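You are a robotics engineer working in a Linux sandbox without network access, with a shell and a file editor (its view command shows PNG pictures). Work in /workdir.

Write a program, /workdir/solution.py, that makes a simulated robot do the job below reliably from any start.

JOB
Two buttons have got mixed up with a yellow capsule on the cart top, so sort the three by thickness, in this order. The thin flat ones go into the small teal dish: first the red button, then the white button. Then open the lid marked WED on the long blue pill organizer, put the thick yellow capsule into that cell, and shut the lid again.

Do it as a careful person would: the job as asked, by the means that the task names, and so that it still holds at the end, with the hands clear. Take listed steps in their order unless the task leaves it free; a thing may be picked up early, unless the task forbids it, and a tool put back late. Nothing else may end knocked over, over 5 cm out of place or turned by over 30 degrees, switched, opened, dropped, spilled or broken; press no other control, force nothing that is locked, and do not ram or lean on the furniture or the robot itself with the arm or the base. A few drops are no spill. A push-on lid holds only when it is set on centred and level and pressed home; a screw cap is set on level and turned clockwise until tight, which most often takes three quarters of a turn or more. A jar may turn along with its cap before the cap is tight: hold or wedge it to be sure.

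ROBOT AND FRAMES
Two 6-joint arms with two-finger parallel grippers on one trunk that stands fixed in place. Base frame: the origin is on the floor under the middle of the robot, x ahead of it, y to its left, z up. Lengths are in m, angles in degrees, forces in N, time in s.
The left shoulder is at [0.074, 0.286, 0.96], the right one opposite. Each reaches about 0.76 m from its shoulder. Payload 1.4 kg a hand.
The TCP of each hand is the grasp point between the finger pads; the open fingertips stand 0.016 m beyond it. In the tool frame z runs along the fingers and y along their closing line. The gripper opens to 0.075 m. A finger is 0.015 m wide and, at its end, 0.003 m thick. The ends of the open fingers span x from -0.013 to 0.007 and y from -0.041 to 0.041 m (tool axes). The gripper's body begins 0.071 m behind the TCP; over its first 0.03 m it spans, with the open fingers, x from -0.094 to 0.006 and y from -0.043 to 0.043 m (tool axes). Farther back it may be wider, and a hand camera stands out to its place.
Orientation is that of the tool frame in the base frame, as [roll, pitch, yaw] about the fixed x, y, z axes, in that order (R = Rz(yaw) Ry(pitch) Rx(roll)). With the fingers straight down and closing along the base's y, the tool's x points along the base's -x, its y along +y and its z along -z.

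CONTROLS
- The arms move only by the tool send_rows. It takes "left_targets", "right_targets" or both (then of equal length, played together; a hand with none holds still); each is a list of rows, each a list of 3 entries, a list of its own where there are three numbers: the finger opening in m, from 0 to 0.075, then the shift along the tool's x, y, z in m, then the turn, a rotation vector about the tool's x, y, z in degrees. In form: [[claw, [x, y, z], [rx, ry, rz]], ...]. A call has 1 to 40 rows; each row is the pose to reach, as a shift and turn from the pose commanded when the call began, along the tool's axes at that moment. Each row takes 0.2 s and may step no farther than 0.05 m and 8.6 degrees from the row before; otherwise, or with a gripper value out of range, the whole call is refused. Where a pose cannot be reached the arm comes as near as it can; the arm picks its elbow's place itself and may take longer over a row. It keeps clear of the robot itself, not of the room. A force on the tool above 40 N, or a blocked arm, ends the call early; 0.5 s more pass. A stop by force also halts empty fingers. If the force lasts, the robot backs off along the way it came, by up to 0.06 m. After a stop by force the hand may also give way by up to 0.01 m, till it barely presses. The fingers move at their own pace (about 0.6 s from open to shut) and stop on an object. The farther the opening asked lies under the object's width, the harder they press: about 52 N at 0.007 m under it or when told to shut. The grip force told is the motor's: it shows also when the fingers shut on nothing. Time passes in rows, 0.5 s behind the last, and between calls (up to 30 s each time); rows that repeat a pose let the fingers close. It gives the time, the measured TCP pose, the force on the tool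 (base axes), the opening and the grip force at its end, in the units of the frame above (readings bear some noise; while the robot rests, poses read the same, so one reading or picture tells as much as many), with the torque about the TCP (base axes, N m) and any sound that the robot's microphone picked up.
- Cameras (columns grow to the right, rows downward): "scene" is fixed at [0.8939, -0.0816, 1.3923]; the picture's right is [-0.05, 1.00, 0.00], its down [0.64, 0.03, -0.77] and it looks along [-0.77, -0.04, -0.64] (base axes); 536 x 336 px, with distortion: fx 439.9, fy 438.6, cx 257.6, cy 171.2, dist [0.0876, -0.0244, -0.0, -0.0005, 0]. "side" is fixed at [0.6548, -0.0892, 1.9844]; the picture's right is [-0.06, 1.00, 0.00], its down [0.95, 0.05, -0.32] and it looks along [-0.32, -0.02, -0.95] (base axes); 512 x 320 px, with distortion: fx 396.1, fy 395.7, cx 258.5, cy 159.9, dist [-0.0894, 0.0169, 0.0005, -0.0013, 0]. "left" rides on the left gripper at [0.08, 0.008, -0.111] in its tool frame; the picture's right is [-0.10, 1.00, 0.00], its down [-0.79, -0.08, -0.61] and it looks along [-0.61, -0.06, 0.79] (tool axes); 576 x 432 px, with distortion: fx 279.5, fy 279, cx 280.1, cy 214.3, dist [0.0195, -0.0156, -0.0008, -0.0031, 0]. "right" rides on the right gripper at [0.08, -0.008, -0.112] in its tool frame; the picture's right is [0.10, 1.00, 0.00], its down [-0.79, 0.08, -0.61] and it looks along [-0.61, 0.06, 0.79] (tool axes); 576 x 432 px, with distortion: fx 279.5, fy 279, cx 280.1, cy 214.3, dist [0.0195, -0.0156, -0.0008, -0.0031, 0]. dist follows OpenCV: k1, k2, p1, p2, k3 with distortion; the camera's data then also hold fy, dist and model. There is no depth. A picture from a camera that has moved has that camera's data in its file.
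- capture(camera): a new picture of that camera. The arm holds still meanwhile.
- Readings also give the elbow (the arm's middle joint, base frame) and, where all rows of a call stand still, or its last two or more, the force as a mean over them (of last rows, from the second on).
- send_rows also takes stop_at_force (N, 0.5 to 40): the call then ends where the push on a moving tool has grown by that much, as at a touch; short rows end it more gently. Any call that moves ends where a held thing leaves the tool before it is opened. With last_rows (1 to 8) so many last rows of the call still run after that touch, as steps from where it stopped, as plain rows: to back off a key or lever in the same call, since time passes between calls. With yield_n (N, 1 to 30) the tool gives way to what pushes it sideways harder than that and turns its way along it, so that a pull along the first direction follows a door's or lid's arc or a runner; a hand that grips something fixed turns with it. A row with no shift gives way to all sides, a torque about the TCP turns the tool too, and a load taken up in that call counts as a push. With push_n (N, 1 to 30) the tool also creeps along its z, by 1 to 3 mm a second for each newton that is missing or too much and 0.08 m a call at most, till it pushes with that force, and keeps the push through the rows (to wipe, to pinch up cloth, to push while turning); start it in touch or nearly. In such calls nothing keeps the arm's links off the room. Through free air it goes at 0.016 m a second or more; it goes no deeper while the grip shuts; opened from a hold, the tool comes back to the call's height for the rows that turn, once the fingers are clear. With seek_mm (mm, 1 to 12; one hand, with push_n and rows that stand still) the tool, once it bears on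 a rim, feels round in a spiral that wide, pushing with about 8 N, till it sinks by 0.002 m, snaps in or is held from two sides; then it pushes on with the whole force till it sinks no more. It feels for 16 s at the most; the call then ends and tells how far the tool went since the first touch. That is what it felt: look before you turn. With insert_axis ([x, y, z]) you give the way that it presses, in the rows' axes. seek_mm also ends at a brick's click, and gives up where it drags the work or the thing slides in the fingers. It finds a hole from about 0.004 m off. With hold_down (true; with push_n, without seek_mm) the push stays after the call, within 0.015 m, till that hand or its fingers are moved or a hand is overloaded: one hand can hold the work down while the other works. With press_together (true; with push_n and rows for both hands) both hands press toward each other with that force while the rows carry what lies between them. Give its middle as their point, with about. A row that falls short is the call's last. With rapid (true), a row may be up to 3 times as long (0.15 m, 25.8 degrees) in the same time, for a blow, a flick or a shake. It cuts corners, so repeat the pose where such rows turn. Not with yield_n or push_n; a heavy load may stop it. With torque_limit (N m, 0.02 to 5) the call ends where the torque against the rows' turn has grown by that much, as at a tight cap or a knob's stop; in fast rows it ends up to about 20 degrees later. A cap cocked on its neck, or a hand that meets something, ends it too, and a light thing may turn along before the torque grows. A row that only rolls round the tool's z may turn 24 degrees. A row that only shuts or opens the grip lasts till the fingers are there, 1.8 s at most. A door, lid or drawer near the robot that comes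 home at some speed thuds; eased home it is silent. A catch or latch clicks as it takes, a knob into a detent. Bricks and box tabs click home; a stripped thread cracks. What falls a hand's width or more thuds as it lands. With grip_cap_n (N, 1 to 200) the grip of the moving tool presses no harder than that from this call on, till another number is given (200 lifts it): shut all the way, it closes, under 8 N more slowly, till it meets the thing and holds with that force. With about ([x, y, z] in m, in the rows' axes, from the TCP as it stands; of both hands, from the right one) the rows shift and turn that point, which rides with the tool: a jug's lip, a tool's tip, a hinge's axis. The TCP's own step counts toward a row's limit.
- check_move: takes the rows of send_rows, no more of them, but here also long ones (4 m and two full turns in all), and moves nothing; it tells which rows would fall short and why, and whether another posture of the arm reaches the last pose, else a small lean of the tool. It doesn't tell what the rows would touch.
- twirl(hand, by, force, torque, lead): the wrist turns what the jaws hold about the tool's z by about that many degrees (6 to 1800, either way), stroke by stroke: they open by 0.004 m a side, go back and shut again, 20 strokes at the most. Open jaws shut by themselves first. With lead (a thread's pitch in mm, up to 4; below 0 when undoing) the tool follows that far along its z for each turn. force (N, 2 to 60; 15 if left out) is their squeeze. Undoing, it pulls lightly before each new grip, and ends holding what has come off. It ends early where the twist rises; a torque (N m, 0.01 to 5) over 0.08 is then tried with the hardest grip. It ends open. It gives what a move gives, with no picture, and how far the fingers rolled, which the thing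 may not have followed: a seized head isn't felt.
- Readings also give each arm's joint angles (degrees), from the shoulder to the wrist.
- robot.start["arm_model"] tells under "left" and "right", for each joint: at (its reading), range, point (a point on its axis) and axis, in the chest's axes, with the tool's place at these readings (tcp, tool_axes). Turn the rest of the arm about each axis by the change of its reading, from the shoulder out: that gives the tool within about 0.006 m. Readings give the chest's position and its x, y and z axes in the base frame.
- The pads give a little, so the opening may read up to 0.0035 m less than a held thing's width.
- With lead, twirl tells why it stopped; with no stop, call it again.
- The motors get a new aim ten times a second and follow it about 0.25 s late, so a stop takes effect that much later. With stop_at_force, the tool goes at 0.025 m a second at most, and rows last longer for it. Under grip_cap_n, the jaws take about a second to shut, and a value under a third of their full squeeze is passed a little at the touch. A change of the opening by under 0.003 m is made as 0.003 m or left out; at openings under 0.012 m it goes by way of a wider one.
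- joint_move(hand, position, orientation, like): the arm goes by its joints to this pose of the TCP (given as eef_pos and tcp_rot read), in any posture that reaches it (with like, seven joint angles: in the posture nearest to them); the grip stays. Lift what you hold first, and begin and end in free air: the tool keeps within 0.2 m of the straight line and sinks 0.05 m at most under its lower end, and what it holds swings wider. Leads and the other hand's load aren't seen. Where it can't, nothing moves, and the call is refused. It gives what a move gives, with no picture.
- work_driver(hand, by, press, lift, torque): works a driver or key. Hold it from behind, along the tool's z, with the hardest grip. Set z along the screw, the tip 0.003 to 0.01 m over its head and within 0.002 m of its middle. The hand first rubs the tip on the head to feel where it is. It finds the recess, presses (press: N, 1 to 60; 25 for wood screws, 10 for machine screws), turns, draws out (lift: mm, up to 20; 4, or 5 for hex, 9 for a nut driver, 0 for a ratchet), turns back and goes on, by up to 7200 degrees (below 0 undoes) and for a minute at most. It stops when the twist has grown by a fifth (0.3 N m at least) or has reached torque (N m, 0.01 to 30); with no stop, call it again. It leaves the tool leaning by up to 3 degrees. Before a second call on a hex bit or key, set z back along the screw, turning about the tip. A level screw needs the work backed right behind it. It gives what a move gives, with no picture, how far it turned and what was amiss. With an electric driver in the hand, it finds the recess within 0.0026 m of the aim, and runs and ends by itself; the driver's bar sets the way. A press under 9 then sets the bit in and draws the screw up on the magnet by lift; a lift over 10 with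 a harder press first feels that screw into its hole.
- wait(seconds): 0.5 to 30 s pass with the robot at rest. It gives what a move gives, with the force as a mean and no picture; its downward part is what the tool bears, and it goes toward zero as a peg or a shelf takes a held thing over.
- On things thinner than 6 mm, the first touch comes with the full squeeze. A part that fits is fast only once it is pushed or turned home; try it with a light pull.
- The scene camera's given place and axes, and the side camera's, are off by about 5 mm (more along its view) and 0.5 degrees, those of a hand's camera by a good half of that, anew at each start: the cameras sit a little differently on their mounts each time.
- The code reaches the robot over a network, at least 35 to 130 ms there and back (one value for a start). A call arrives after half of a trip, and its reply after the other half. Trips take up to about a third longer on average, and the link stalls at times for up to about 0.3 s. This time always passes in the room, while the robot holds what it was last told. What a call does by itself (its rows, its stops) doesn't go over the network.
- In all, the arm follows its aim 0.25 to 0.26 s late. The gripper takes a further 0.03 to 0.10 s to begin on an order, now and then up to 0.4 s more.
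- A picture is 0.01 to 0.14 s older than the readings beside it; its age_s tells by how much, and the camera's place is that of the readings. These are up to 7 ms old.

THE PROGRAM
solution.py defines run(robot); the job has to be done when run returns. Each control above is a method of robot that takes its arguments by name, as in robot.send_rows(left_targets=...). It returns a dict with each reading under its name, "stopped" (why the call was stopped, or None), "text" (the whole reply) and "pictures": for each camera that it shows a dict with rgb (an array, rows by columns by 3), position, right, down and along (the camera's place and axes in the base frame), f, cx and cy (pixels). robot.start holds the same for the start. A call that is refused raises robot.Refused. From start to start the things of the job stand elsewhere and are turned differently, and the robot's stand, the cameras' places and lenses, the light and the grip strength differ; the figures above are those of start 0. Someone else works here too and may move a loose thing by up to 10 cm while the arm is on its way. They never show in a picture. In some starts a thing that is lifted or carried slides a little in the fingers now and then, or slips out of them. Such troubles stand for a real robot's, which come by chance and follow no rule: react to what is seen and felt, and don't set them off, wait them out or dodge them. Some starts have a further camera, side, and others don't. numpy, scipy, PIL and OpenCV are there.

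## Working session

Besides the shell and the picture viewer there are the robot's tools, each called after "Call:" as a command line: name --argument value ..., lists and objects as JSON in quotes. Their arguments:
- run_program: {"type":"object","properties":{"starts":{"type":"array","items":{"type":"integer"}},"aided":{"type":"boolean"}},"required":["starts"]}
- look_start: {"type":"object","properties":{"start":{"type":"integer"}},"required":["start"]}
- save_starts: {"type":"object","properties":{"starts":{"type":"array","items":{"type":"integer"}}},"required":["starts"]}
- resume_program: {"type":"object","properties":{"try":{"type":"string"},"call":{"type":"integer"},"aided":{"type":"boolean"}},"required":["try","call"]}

Start 0 reads:
time_s: 0.0
left_eef_pos: [0.2687, 0.048, 1.0161]
left_tcp_rot: [-179.9, 0.2, 179.8]
left_force: [-1.6, -0.2, -0.5]
left_ft_torque: [-0.02, 0.0, 0.02]
left_finger_gap: 0.075
left_grasp_force: 0.1
left_joint angles: [45.0, 19.6, 0.0, 73.2, 87.0, 90.1, 44.8]
left_elbow: [0.1371, 0.2231, 1.2091]
right_eef_pos: [0.3219, -0.2285, 1.0158]
right_tcp_rot: [179.6, 0.3, 180.0]
right_force: [0.0, 0.0, 0.3]
right_ft_torque: [-0.01, -0.02, -0.01]
right_finger_gap: 0.075
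right_grasp_force: 0.1
right_joint angles: [13.0, 9.4, 0.0, 86.3, 84.0, 89.7, 13.0]
right_elbow: [0.1208, -0.286, 1.2201]
chest position: [-0.0001, 0.0002, 0.96]
chest axes: [[1.0, 0.0, 0.0], [0.0, 1.0, 0.0], [0.0, 0.0, 1.0]]
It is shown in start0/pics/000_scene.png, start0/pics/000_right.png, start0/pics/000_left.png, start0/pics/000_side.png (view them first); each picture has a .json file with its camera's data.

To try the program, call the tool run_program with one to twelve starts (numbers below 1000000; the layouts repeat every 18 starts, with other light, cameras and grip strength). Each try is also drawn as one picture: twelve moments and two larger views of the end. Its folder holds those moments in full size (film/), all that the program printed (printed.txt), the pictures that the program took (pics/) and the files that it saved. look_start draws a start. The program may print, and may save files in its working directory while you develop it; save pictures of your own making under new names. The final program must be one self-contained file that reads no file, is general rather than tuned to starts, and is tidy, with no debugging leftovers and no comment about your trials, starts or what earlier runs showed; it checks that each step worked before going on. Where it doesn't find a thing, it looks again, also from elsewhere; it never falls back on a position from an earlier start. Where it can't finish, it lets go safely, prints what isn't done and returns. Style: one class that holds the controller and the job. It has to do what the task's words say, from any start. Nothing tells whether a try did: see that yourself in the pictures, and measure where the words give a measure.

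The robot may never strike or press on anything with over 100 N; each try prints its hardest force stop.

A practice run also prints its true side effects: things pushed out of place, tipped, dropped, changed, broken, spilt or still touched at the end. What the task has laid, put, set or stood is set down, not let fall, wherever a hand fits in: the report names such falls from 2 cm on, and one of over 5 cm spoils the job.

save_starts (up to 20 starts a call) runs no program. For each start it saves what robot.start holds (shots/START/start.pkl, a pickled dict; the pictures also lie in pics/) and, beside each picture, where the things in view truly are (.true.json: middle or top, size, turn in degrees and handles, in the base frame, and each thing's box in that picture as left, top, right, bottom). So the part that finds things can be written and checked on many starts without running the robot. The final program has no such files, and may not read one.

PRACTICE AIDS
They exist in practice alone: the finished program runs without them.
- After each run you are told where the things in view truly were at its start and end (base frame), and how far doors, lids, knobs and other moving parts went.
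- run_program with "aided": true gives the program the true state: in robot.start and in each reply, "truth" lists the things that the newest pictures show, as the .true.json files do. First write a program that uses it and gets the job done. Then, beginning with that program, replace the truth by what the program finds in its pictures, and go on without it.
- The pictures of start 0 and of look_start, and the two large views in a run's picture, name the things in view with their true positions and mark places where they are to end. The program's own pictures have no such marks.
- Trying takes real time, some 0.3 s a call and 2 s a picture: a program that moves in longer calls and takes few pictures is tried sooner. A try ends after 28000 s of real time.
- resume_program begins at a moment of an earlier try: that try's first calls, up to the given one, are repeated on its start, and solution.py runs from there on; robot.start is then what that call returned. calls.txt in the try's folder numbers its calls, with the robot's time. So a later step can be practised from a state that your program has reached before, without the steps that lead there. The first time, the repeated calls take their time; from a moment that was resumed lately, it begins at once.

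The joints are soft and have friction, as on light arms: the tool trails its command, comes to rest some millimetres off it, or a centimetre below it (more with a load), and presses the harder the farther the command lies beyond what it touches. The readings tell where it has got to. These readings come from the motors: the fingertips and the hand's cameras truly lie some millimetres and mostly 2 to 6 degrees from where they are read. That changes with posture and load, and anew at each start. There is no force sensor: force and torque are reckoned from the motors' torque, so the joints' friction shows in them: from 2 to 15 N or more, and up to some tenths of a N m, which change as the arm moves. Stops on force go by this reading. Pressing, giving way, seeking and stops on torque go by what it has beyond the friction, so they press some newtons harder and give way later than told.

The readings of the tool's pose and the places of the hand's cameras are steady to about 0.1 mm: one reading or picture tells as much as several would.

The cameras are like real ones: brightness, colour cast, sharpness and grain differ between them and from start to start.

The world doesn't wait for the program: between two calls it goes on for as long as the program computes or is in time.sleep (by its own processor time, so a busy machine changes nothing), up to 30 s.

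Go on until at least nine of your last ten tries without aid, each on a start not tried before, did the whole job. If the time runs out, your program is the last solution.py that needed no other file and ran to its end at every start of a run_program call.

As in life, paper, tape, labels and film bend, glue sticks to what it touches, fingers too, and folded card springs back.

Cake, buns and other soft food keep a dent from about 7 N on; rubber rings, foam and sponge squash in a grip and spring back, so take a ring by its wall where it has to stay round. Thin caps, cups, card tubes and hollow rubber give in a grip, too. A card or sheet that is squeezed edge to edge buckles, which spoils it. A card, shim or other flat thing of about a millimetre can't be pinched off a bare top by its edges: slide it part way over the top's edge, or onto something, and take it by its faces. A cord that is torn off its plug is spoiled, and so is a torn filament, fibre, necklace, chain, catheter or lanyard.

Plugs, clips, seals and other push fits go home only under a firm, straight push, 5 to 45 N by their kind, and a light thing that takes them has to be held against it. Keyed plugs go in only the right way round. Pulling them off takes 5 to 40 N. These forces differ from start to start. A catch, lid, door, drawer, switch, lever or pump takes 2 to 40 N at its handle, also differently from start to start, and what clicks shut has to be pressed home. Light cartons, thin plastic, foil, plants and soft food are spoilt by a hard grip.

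```bash
cd /workdir; ls -laR . | head -50; for f in start0/pics/*.json; do echo $f; cat $f; echo; done; nproc; free -g; python3 -V; pip list 2>/dev/null | head -60
```

```text
.:
total 16
drwxr-xr-x  4 agent agent 4096 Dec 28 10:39 .
drwxr-xr-x 22 root  root  4096 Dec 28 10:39 ..
drwxr-xr-x  2 agent agent 4096 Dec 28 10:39 pics
drwxr-xr-x  3 agent agent 4096 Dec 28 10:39 start0

./pics:
total 8
drwxr-xr-x 2 agent agent 4096 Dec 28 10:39 .
drwxr-xr-x 4 agent agent 4096 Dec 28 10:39 ..

./start0:
total 12
drwxr-xr-x 3 agent agent 4096 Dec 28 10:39 .
drwxr-xr-x 4 agent agent 4096 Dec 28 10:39 ..
drwxr-xr-x 2 agent agent 4096 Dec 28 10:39 pics

./start0/pics:
total 1260
drwxr-xr-x 2 agent agent   4096 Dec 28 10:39 .
drwxr-xr-x 3 agent agent   4096 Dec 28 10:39 ..
-rw-r--r-- 1 agent agent    280 Jan  1  1970 000_left.json
-rw-r--r-- 1 agent agent 383406 Jan  1  1970 000_left.png
-rw-r--r-- 1 agent agent    277 Jan  1  1970 000_right.json
-rw-r--r-- 1 agent agent 361979 Jan  1  1970 000_right.png
-rw-r--r-- 1 agent agent    274 Jan  1  1970 000_scene.json
-rw-r--r-- 1 agent agent 257679 Jan  1  1970 000_scene.png
-rw-r--r-- 1 agent agent    276 Jan  1  1970 000_side.json
-rw-r--r-- 1 agent agent 255585 Jan  1  1970 000_side.png
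start0/pics/000_left.json
{"position": [0.1883, 0.0546, 1.1267], "right": [0.1023, 0.9947, -0.0019], "down": [0.7835, -0.0795, 0.6163], "along": [0.6129, -0.0645, -0.7875], "f": 279.5, "cx": 280.1, "cy": 214.3, "fy": 279.0, "dist": [0.0195, -0.0156, -0.0008, -0.0031, 0], "model": "radial", "age_s": 0.037}
start0/pics/000_right.json
{"position": [0.2405, -0.2375, 1.1265], "right": [-0.0963, 0.9954, 0.0061], "down": [0.7838, 0.072, 0.6167], "along": [0.6134, 0.0642, -0.7872], "f": 279.5, "cx": 280.1, "cy": 214.3, "fy": 279.0, "dist": [0.0195, -0.0156, -0.0008, -0.0031, 0], "model": "radial", "age_s": 0.04}
start0/pics/000_scene.json
{"position": [0.8939, -0.0816, 1.3923], "right": [-0.0534, 0.9986, 0.0], "down": [0.6408, 0.0343, -0.767], "along": [-0.7659, -0.041, -0.6417], "f": 439.9, "cx": 257.6, "cy": 171.2, "fy": 438.6, "dist": [0.0876, -0.0244, -0.0, -0.0005, 0], "model": "radial", "age_s": 0.035}
start0/pics/000_side.json
{"position": [0.6548, -0.0892, 1.9844], "right": [-0.056, 0.9984, 0.0], "down": [0.947, 0.0531, -0.3169], "along": [-0.3164, -0.0178, -0.9485], "f": 396.1, "cx": 258.5, "cy": 159.9, "fy": 395.7, "dist": [-0.0894, 0.0169, 0.0005, -0.0013, 0], "model": "radial", "age_s": 0.079}
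2
               total        used        free      shared  buff/cache   available
Mem:               3           0           3           0           0           3
Swap:              0           0           0
Python 3.13.15
```

View /workdir/start0/pics/000_scene.png

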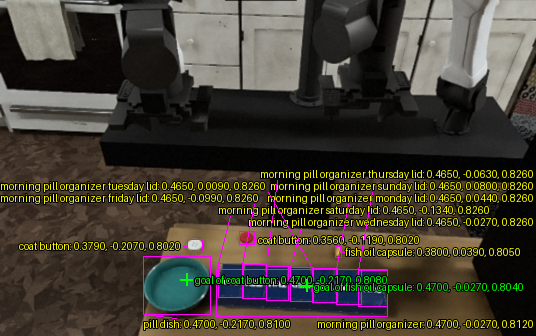

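View /workdir/start0/pics/000_right.png

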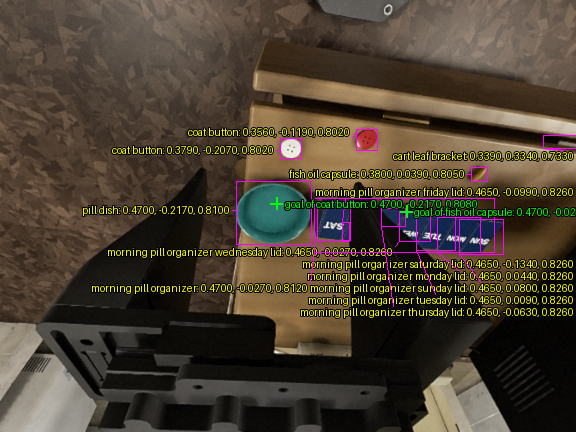

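View /workdir/start0/pics/000_left.png

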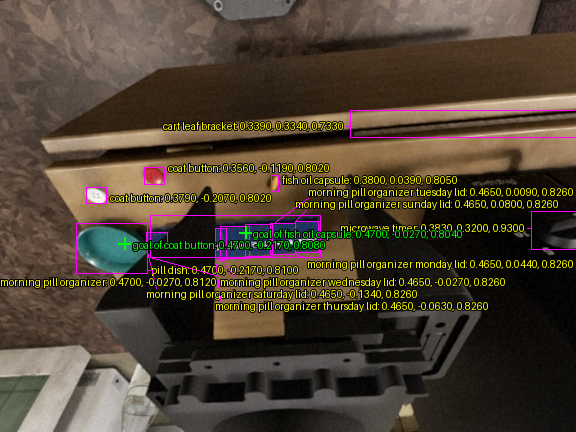

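View /workdir/start0/pics/000_side.png

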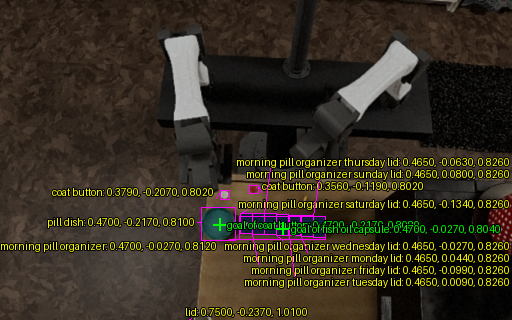

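Call:
save_starts --starts '[0,1,2,3,4,5,6,7,8,9,10,11,12,13,14,15,16,17]'

```text
shots/0: start.pkl, pics/000_scene.true.json, pics/000_right.true.json, pics/000_left.true.json, pics/000_side.true.json
shots/1: start.pkl, pics/000_scene.true.json, pics/000_right.true.json, pics/000_left.true.json, pics/000_side.true.json
shots/2: start.pkl, pics/000_scene.true.json, pics/000_right.true.json, pics/000_left.true.json, pics/000_side.true.json
shots/3: start.pkl, pics/000_scene.true.json, pics/000_right.true.json, pics/000_left.true.json, pics/000_side.true.json
shots/4: start.pkl, pics/000_scene.true.json, pics/000_right.true.json, pics/000_left.true.json, pics/000_side.true.json
shots/5: start.pkl, pics/000_scene.true.json, pics/000_right.true.json, pics/000_left.true.json, pics/000_side.true.json
shots/6: start.pkl, pics/000_scene.true.json, pics/000_right.true.json, pics/000_left.true.json, pics/000_side.true.json
shots/7: start.pkl, pics/000_scene.true.json, pics/000_right.true.json, pics/000_left.true.json, pics/000_side.true.json
shots/8: start.pkl, pics/000_scene.true.json, pics/000_right.true.json, pics/000_left.true.json, pics/000_side.true.json
shots/9: start.pkl, pics/000_scene.true.json, pics/000_right.true.json, pics/000_left.true.json, pics/000_side.true.json
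shots/10: start.pkl, pics/000_scene.true.json, pics/000_right.true.json, pics/000_left.true.json, pics/000_side.true.json
shots/11: start.pkl, pics/000_scene.true.json, pics/000_right.true.json, pics/000_left.true.json, pics/000_side.true.json
shots/12: start.pkl, pics/000_scene.true.json, pics/000_right.true.json, pics/000_left.true.json, pics/000_side.true.json
shots/13: start.pkl, pics/000_scene.true.json, pics/000_right.true.json, pics/000_left.true.json, pics/000_side.true.json
shots/14: start.pkl, pics/000_scene.true.json, pics/000_right.true.json, pics/000_left.true.json, pics/000_side.true.json
shots/15: start.pkl, pics/000_scene.true.json, pics/000_right.true.json, pics/000_left.true.json, pics/000_side.true.json
shots/16: start.pkl, pics/000_scene.true.json, pics/000_right.true.json, pics/000_left.true.json, pics/000_side.true.json
shots/17: start.pkl, pics/000_scene.true.json, pics/000_right.true.json, pics/000_left.true.json, pics/000_side.true.json
```

```bash
cd /workdir; ls shots/0 shots/0/pics; cat shots/0/pics/000_scene.true.json; echo; python3 -c "
import pickle
d=pickle.load(open('shots/0/start.pkl','rb'))
for k,v in d.items():
    if k=='pictures':
        for c,p in v.items(): print(c,{a:(b.shape if a=='rgb' else b) for a,b in p.items()})
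    else: print(k,':',v)
"; python3 -c "import cv2,scipy,numpy;print(cv2.__version__,scipy.__version__,numpy.__version__)"; python3 -c "import matplotlib"; python3 -c "import mujoco"
```

```text
shots/0:
pics
start.pkl

shots/0/pics:
000_left.json
000_left.png
000_left.true.json
000_right.json
000_right.png
000_right.true.json
000_scene.json
000_scene.png
000_scene.true.json
000_side.json
000_side.png
000_side.true.json
{"time_s": 0.0, "things": [{"name": "coat button", "centre": [0.356, -0.119, 0.802], "size": [0.025, 0.025, 0.004], "yaw": -9.0, "tilt": 0, "foot_top_z": [0.8, 0.804], "box": [239, 231, 254, 244]}, {"name": "pill dish", "centre": [0.47, -0.217, 0.81], "size": [0.1, 0.098, 0.021], "yaw": 0.0, "tilt": 0, "foot_top_z": [0.8, 0.821], "box": [143, 256, 210, 314]}, {"name": "coat button", "centre": [0.379, -0.207, 0.802], "size": [0.025, 0.025, 0.004], "yaw": 74.0, "tilt": 0, "foot_top_z": [0.8, 0.804], "box": [187, 239, 202, 251]}, {"name": "morning pill organizer wednesday lid", "centre": [0.465, -0.027, 0.826], "handles": [[0.438, -0.027, 0.826]], "moves": "turns", "axis": [0.0, 1.0, 0.0], "pivot": [0.496, -0.027, 0.826], "now": -0.0, "shut_open": [0.0, 110.0], "box": [290, 267, 313, 301]}, {"name": "fish oil capsule", "centre": [0.38, 0.039, 0.805], "size": [0.024, 0.01, 0.01], "yaw": 160.0, "tilt": 35, "foot_top_z": [0.797, 0.812], "box": [335, 246, 341, 257]}, {"name": "morning pill organizer wednesday cell", "top": [0.47, -0.027, 0.804], "size": [0.028, 0.04], "yaw": -90.0}, {"name": "morning pill organizer saturday lid", "centre": [0.465, -0.134, 0.826], "handles": [[0.438, -0.134, 0.826]], "moves": "turns", "axis": [0.0, 1.0, 0.0], "pivot": [0.496, -0.134, 0.826], "now": -0.0, "shut_open": [0.0, 110.0], "box": [218, 263, 243, 297]}, {"name": "morning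 pill organizer monday lid", "centre": [0.465, 0.044, 0.826], "handles": [[0.438, 0.044, 0.826]], "moves": "turns", "axis": [0.0, 1.0, 0.0], "pivot": [0.496, 0.044, 0.826], "now": -0.0, "shut_open": [0.0, 110.0], "box": [336, 269, 361, 304]}, {"name": "morning pill organizer friday lid", "centre": [0.465, -0.099, 0.826], "handles": [[0.438, -0.099, 0.826]], "moves": "turns", "axis": [0.0, 1.0, 0.0], "pivot": [0.496, -0.099, 0.826], "now": -0.0, "shut_open": [0.0, 110.0], "box": [242, 264, 266, 298]}, {"name": "morning pill organizer sunday lid", "centre": [0.465, 0.08, 0.826], "handles": [[0.438, 0.08, 0.826]], "moves": "turns", "axis": [0.0, 1.0, 0.0], "pivot": [0.496, 0.08, 0.826], "now": -0.0, "shut_open": [0.0, 110.0], "box": [358, 270, 387, 306]}, {"name": "morning pill organizer tuesday lid", "centre": [0.465, 0.009, 0.826], "handles": [[0.438, 0.009, 0.826]], "moves": "turns", "axis": [0.0, 1.0, 0.0], "pivot": [0.496, 0.009, 0.826], "now": -0.0, "shut_open": [0.0, 110.0], "box": [312, 268, 337, 302]}, {"name": "morning pill organizer thursday lid", "centre": [0.465, -0.063, 0.826], "handles": [[0.438, -0.063, 0.826]], "moves": "turns", "axis": [0.0, 1.0, 0.0], "pivot": [0.496, -0.063, 0.826], "now": -0.0, "shut_open": [0.0, 110.0], "box": [266, 266, 288, 300]}, {"name": "morning pill organizer", "centre": [0.47, -0.027, 0.812], "size": [0.252, 0.052, 0.024], "yaw": -90.0, "tilt": 0, "foot_top_z": [0.8, 0.824], "box": [216, 269, 387, 316]}, {"name": "microwave timer", "centre": [0.383, 0.32, 0.93], "handles": [[0.374, 0.32, 0.93]], "moves": "turns", "axis": [1.0, 0.0, 0.0], "pivot": [0.392, 0.32, 0.93], "now": 0.0, "shut_open": [0.0, 200.0]}, {"name": "cart leaf bracket", "centre": [0.339, 0.334, 0.733], "handles": [[0.339, 0.19, 0.755]], "moves": "turns", "axis":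 [0.0, 0.0, -1.0], "pivot": [0.339, 0.45, 0.72], "now": 0.0, "shut_open": [0.0, 90.0]}, {"name": "lid", "centre": [0.75, -0.237, 1.01], "size": [0.032, 0.032, 0.013], "yaw": 90.0, "tilt": 0, "foot_top_z": [1.003, 1.016]}]}
stopped : None
text : time_s: 0.0
left_eef_pos: [0.2687, 0.048, 1.0161]
left_tcp_rot: [-179.9, 0.2, 179.8]
left_force: [-1.6, -0.2, -0.5]
left_ft_torque: [-0.02, 0.0, 0.02]
left_finger_gap: 0.075
left_grasp_force: 0.1
left_joint angles: [45.0, 19.6, 0.0, 73.2, 87.0, 90.1, 44.8]
left_elbow: [0.1371, 0.2231, 1.2091]
right_eef_pos: [0.3219, -0.2285, 1.0158]
right_tcp_rot: [179.6, 0.3, 180.0]
right_force: [0.0, 0.0, 0.3]
right_ft_torque: [-0.01, -0.02, -0.01]
right_finger_gap: 0.075
right_grasp_force: 0.1
right_joint angles: [13.0, 9.4, 0.0, 86.3, 84.0, 89.7, 13.0]
right_elbow: [0.1208, -0.286, 1.2201]
chest position: [-0.0001, 0.0002, 0.96]
chest axes: [[1.0, 0.0, 0.0], [0.0, 1.0, 0.0], [0.0, 0.0, 1.0]]
time_s : 0.0
left_eef_pos : [0.2687, 0.048, 1.0161]
left_tcp_rot : [-179.9, 0.2, 179.8]
left_force : [-1.6, -0.2, -0.5]
left_ft_torque : [-0.02, 0.0, 0.02]
left_finger_gap : 0.075
left_grasp_force : 0.1
left_joint angles : [45.0, 19.6, 0.0, 73.2, 87.0, 90.1, 44.8]
left_elbow : [0.1371, 0.2231, 1.2091]
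right_eef_pos : [0.3219, -0.2285, 1.0158]
right_tcp_rot : [179.6, 0.3, 180.0]
right_force : [0.0, 0.0, 0.3]
right_ft_torque : [-0.01, -0.02, -0.01]
right_finger_gap : 0.075
right_grasp_force : 0.1
right_joint angles : [13.0, 9.4, 0.0, 86.3, 84.0, 89.7, 13.0]
right_elbow : [0.1208, -0.286, 1.2201]
chest position : [-0.0001, 0.0002, 0.96]
chest axes : [[1.0, 0.0, 0.0], [0.0, 1.0, 0.0], [0.0, 0.0, 1.0]]
scene {'position': array([ 0.8939, -0.0816,  1.3923]), 'right': array([-0.0534,  0.9986,  0.    ]), 'down': array([ 0.6408,  0.0343, -0.767 ]), 'along': array([-0.7659, -0.041 , -0.6417]), 'f': 439.9, 'cx': 257.6, 'cy': 171.2, 'fy': 438.6, 'dist': array([ 0.0876, -0.0244, -0.    , -0.0005,  0.    ]), 'model': 'radial', 'age_s': 0.035, 'rgb': (336, 536, 3)}
right {'position': array([ 0.2405, -0.2375,  1.1265]), 'right': array([-0.0963,  0.9954,  0.0061]), 'down': array([0.7838, 0.072 , 0.6167]), 'along': array([ 0.6134,  0.0642, -0.7872]), 'f': 279.5, 'cx': 280.1, 'cy': 214.3, 'fy': 279.0, 'dist': array([ 0.0195, -0.0156, -0.0008, -0.0031,  0.    ]), 'model': 'radial', 'age_s': 0.04, 'rgb': (432, 576, 3)}
left {'position': array([0.1883, 0.0546, 1.1267]), 'right': array([ 0.1023,  0.9947, -0.0019]), 'down': array([ 0.7835, -0.0795,  0.6163]), 'along': array([ 0.6129, -0.0645, -0.7875]), 'f': 279.5, 'cx': 280.1, 'cy': 214.3, 'fy': 279.0, 'dist': array([ 0.0195, -0.0156, -0.0008, -0.0031,  0.    ]), 'model': 'radial', 'age_s': 0.037, 'rgb': (432, 576, 3)}
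side {'position': array([ 0.6548, -0.0892,  1.9844]), 'right': array([-0.056 ,  0.9984,  0.    ]), 'down': array([ 0.947 ,  0.0531, -0.3169]), 'along': array([-0.3164, -0.0178, -0.9485]), 'f': 396.1, 'cx': 258.5, 'cy': 159.9, 'fy': 395.7, 'dist': array([-0.0894,  0.0169,  0.0005, -0.0013,  0.    ]), 'model': 'radial', 'age_s': 0.079, 'rgb': (320, 512, 3)}
arm_model : {'left': {'at': [44.99, 19.56, 0.0, 73.25, 86.96, 90.1, 44.76], 'range': [[-148.0, 173.0], [-88.0, 118.0], [0.0, 0.0], [2.0, 175.0], [-88.0, 88.0], [2.0, 178.0], [-118.0, 118.0]], 'point': [[0.06, 0.3, -0.0409], [0.0741, 0.2858, 0.0], [0.0741, 0.2858, 0.0], [0.1366, 0.2234, 0.2488], [0.3118, 0.0483, 0.2967], [0.34, 0.0202, 0.2229], [0.3122, 0.048, 0.1874]], 'axis': [[0.0, 0.0, -1.0], [0.7069, 0.7073, 0.0], [0.0, 0.0, 0.0], [0.7069, 0.7073, 0.0], [0.7069, 0.7073, 0.0], [0.7073, -0.7069, 0.0041], [-0.0042, 0.0016, 1.0]], 'slides': [False, False, False, False, False, False, False], 'tcp': [0.2687, 0.048, 0.0562], 'tool_axes': [[-1.0, 0.004, -0.0042], [0.004, 1.0, -0.0016], [0.0042, -0.0016, -1.0]]}, 'right': {'at': [13.0, 9.35, 0.0, 86.29, 84.02, 89.67, 13.03], 'range': [[-148.0, 173.0], [-88.0, 118.0], [0.0, 0.0], [2.0, 175.0], [-88.0, 88.0], [2.0, 178.0], [-118.0, 118.0]], 'point': [[0.06, -0.3, -0.0409], [0.0795, -0.2955, 0.0], [0.0795, -0.2955, 0.0], [0.1213, -0.2858, 0.2605], [0.3646, -0.2296, 0.2961], [0.4035, -0.2207, 0.2224], [0.3652, -0.2293, 0.1868]], 'axis': [[0.0, 0.0, 1.0], [-0.225, 0.9744, 0.0], [0.0, 0.0, 0.0], [-0.225, 0.9744, 0.0], [-0.225, 0.9744, 0.0], [-0.9743, -0.225, -0.006], [0.0046, 0.007, -1.0]], 'slides': [False, False, False, False, False, False, False], 'tcp': [0.3218, -0.2284, 0.0557], 'tool_axes': [[-1.0, 0.0005, -0.0045], [0.0004, 1.0, 0.007], [0.0046, 0.007, -1.0]]}}
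4.12.0 1.16.1 2.3.5Traceback (most recent call last):
  File "<string>", line 1, in <module>
    import matplotlib
ModuleNotFoundError: No module named 'matplotlib'
```

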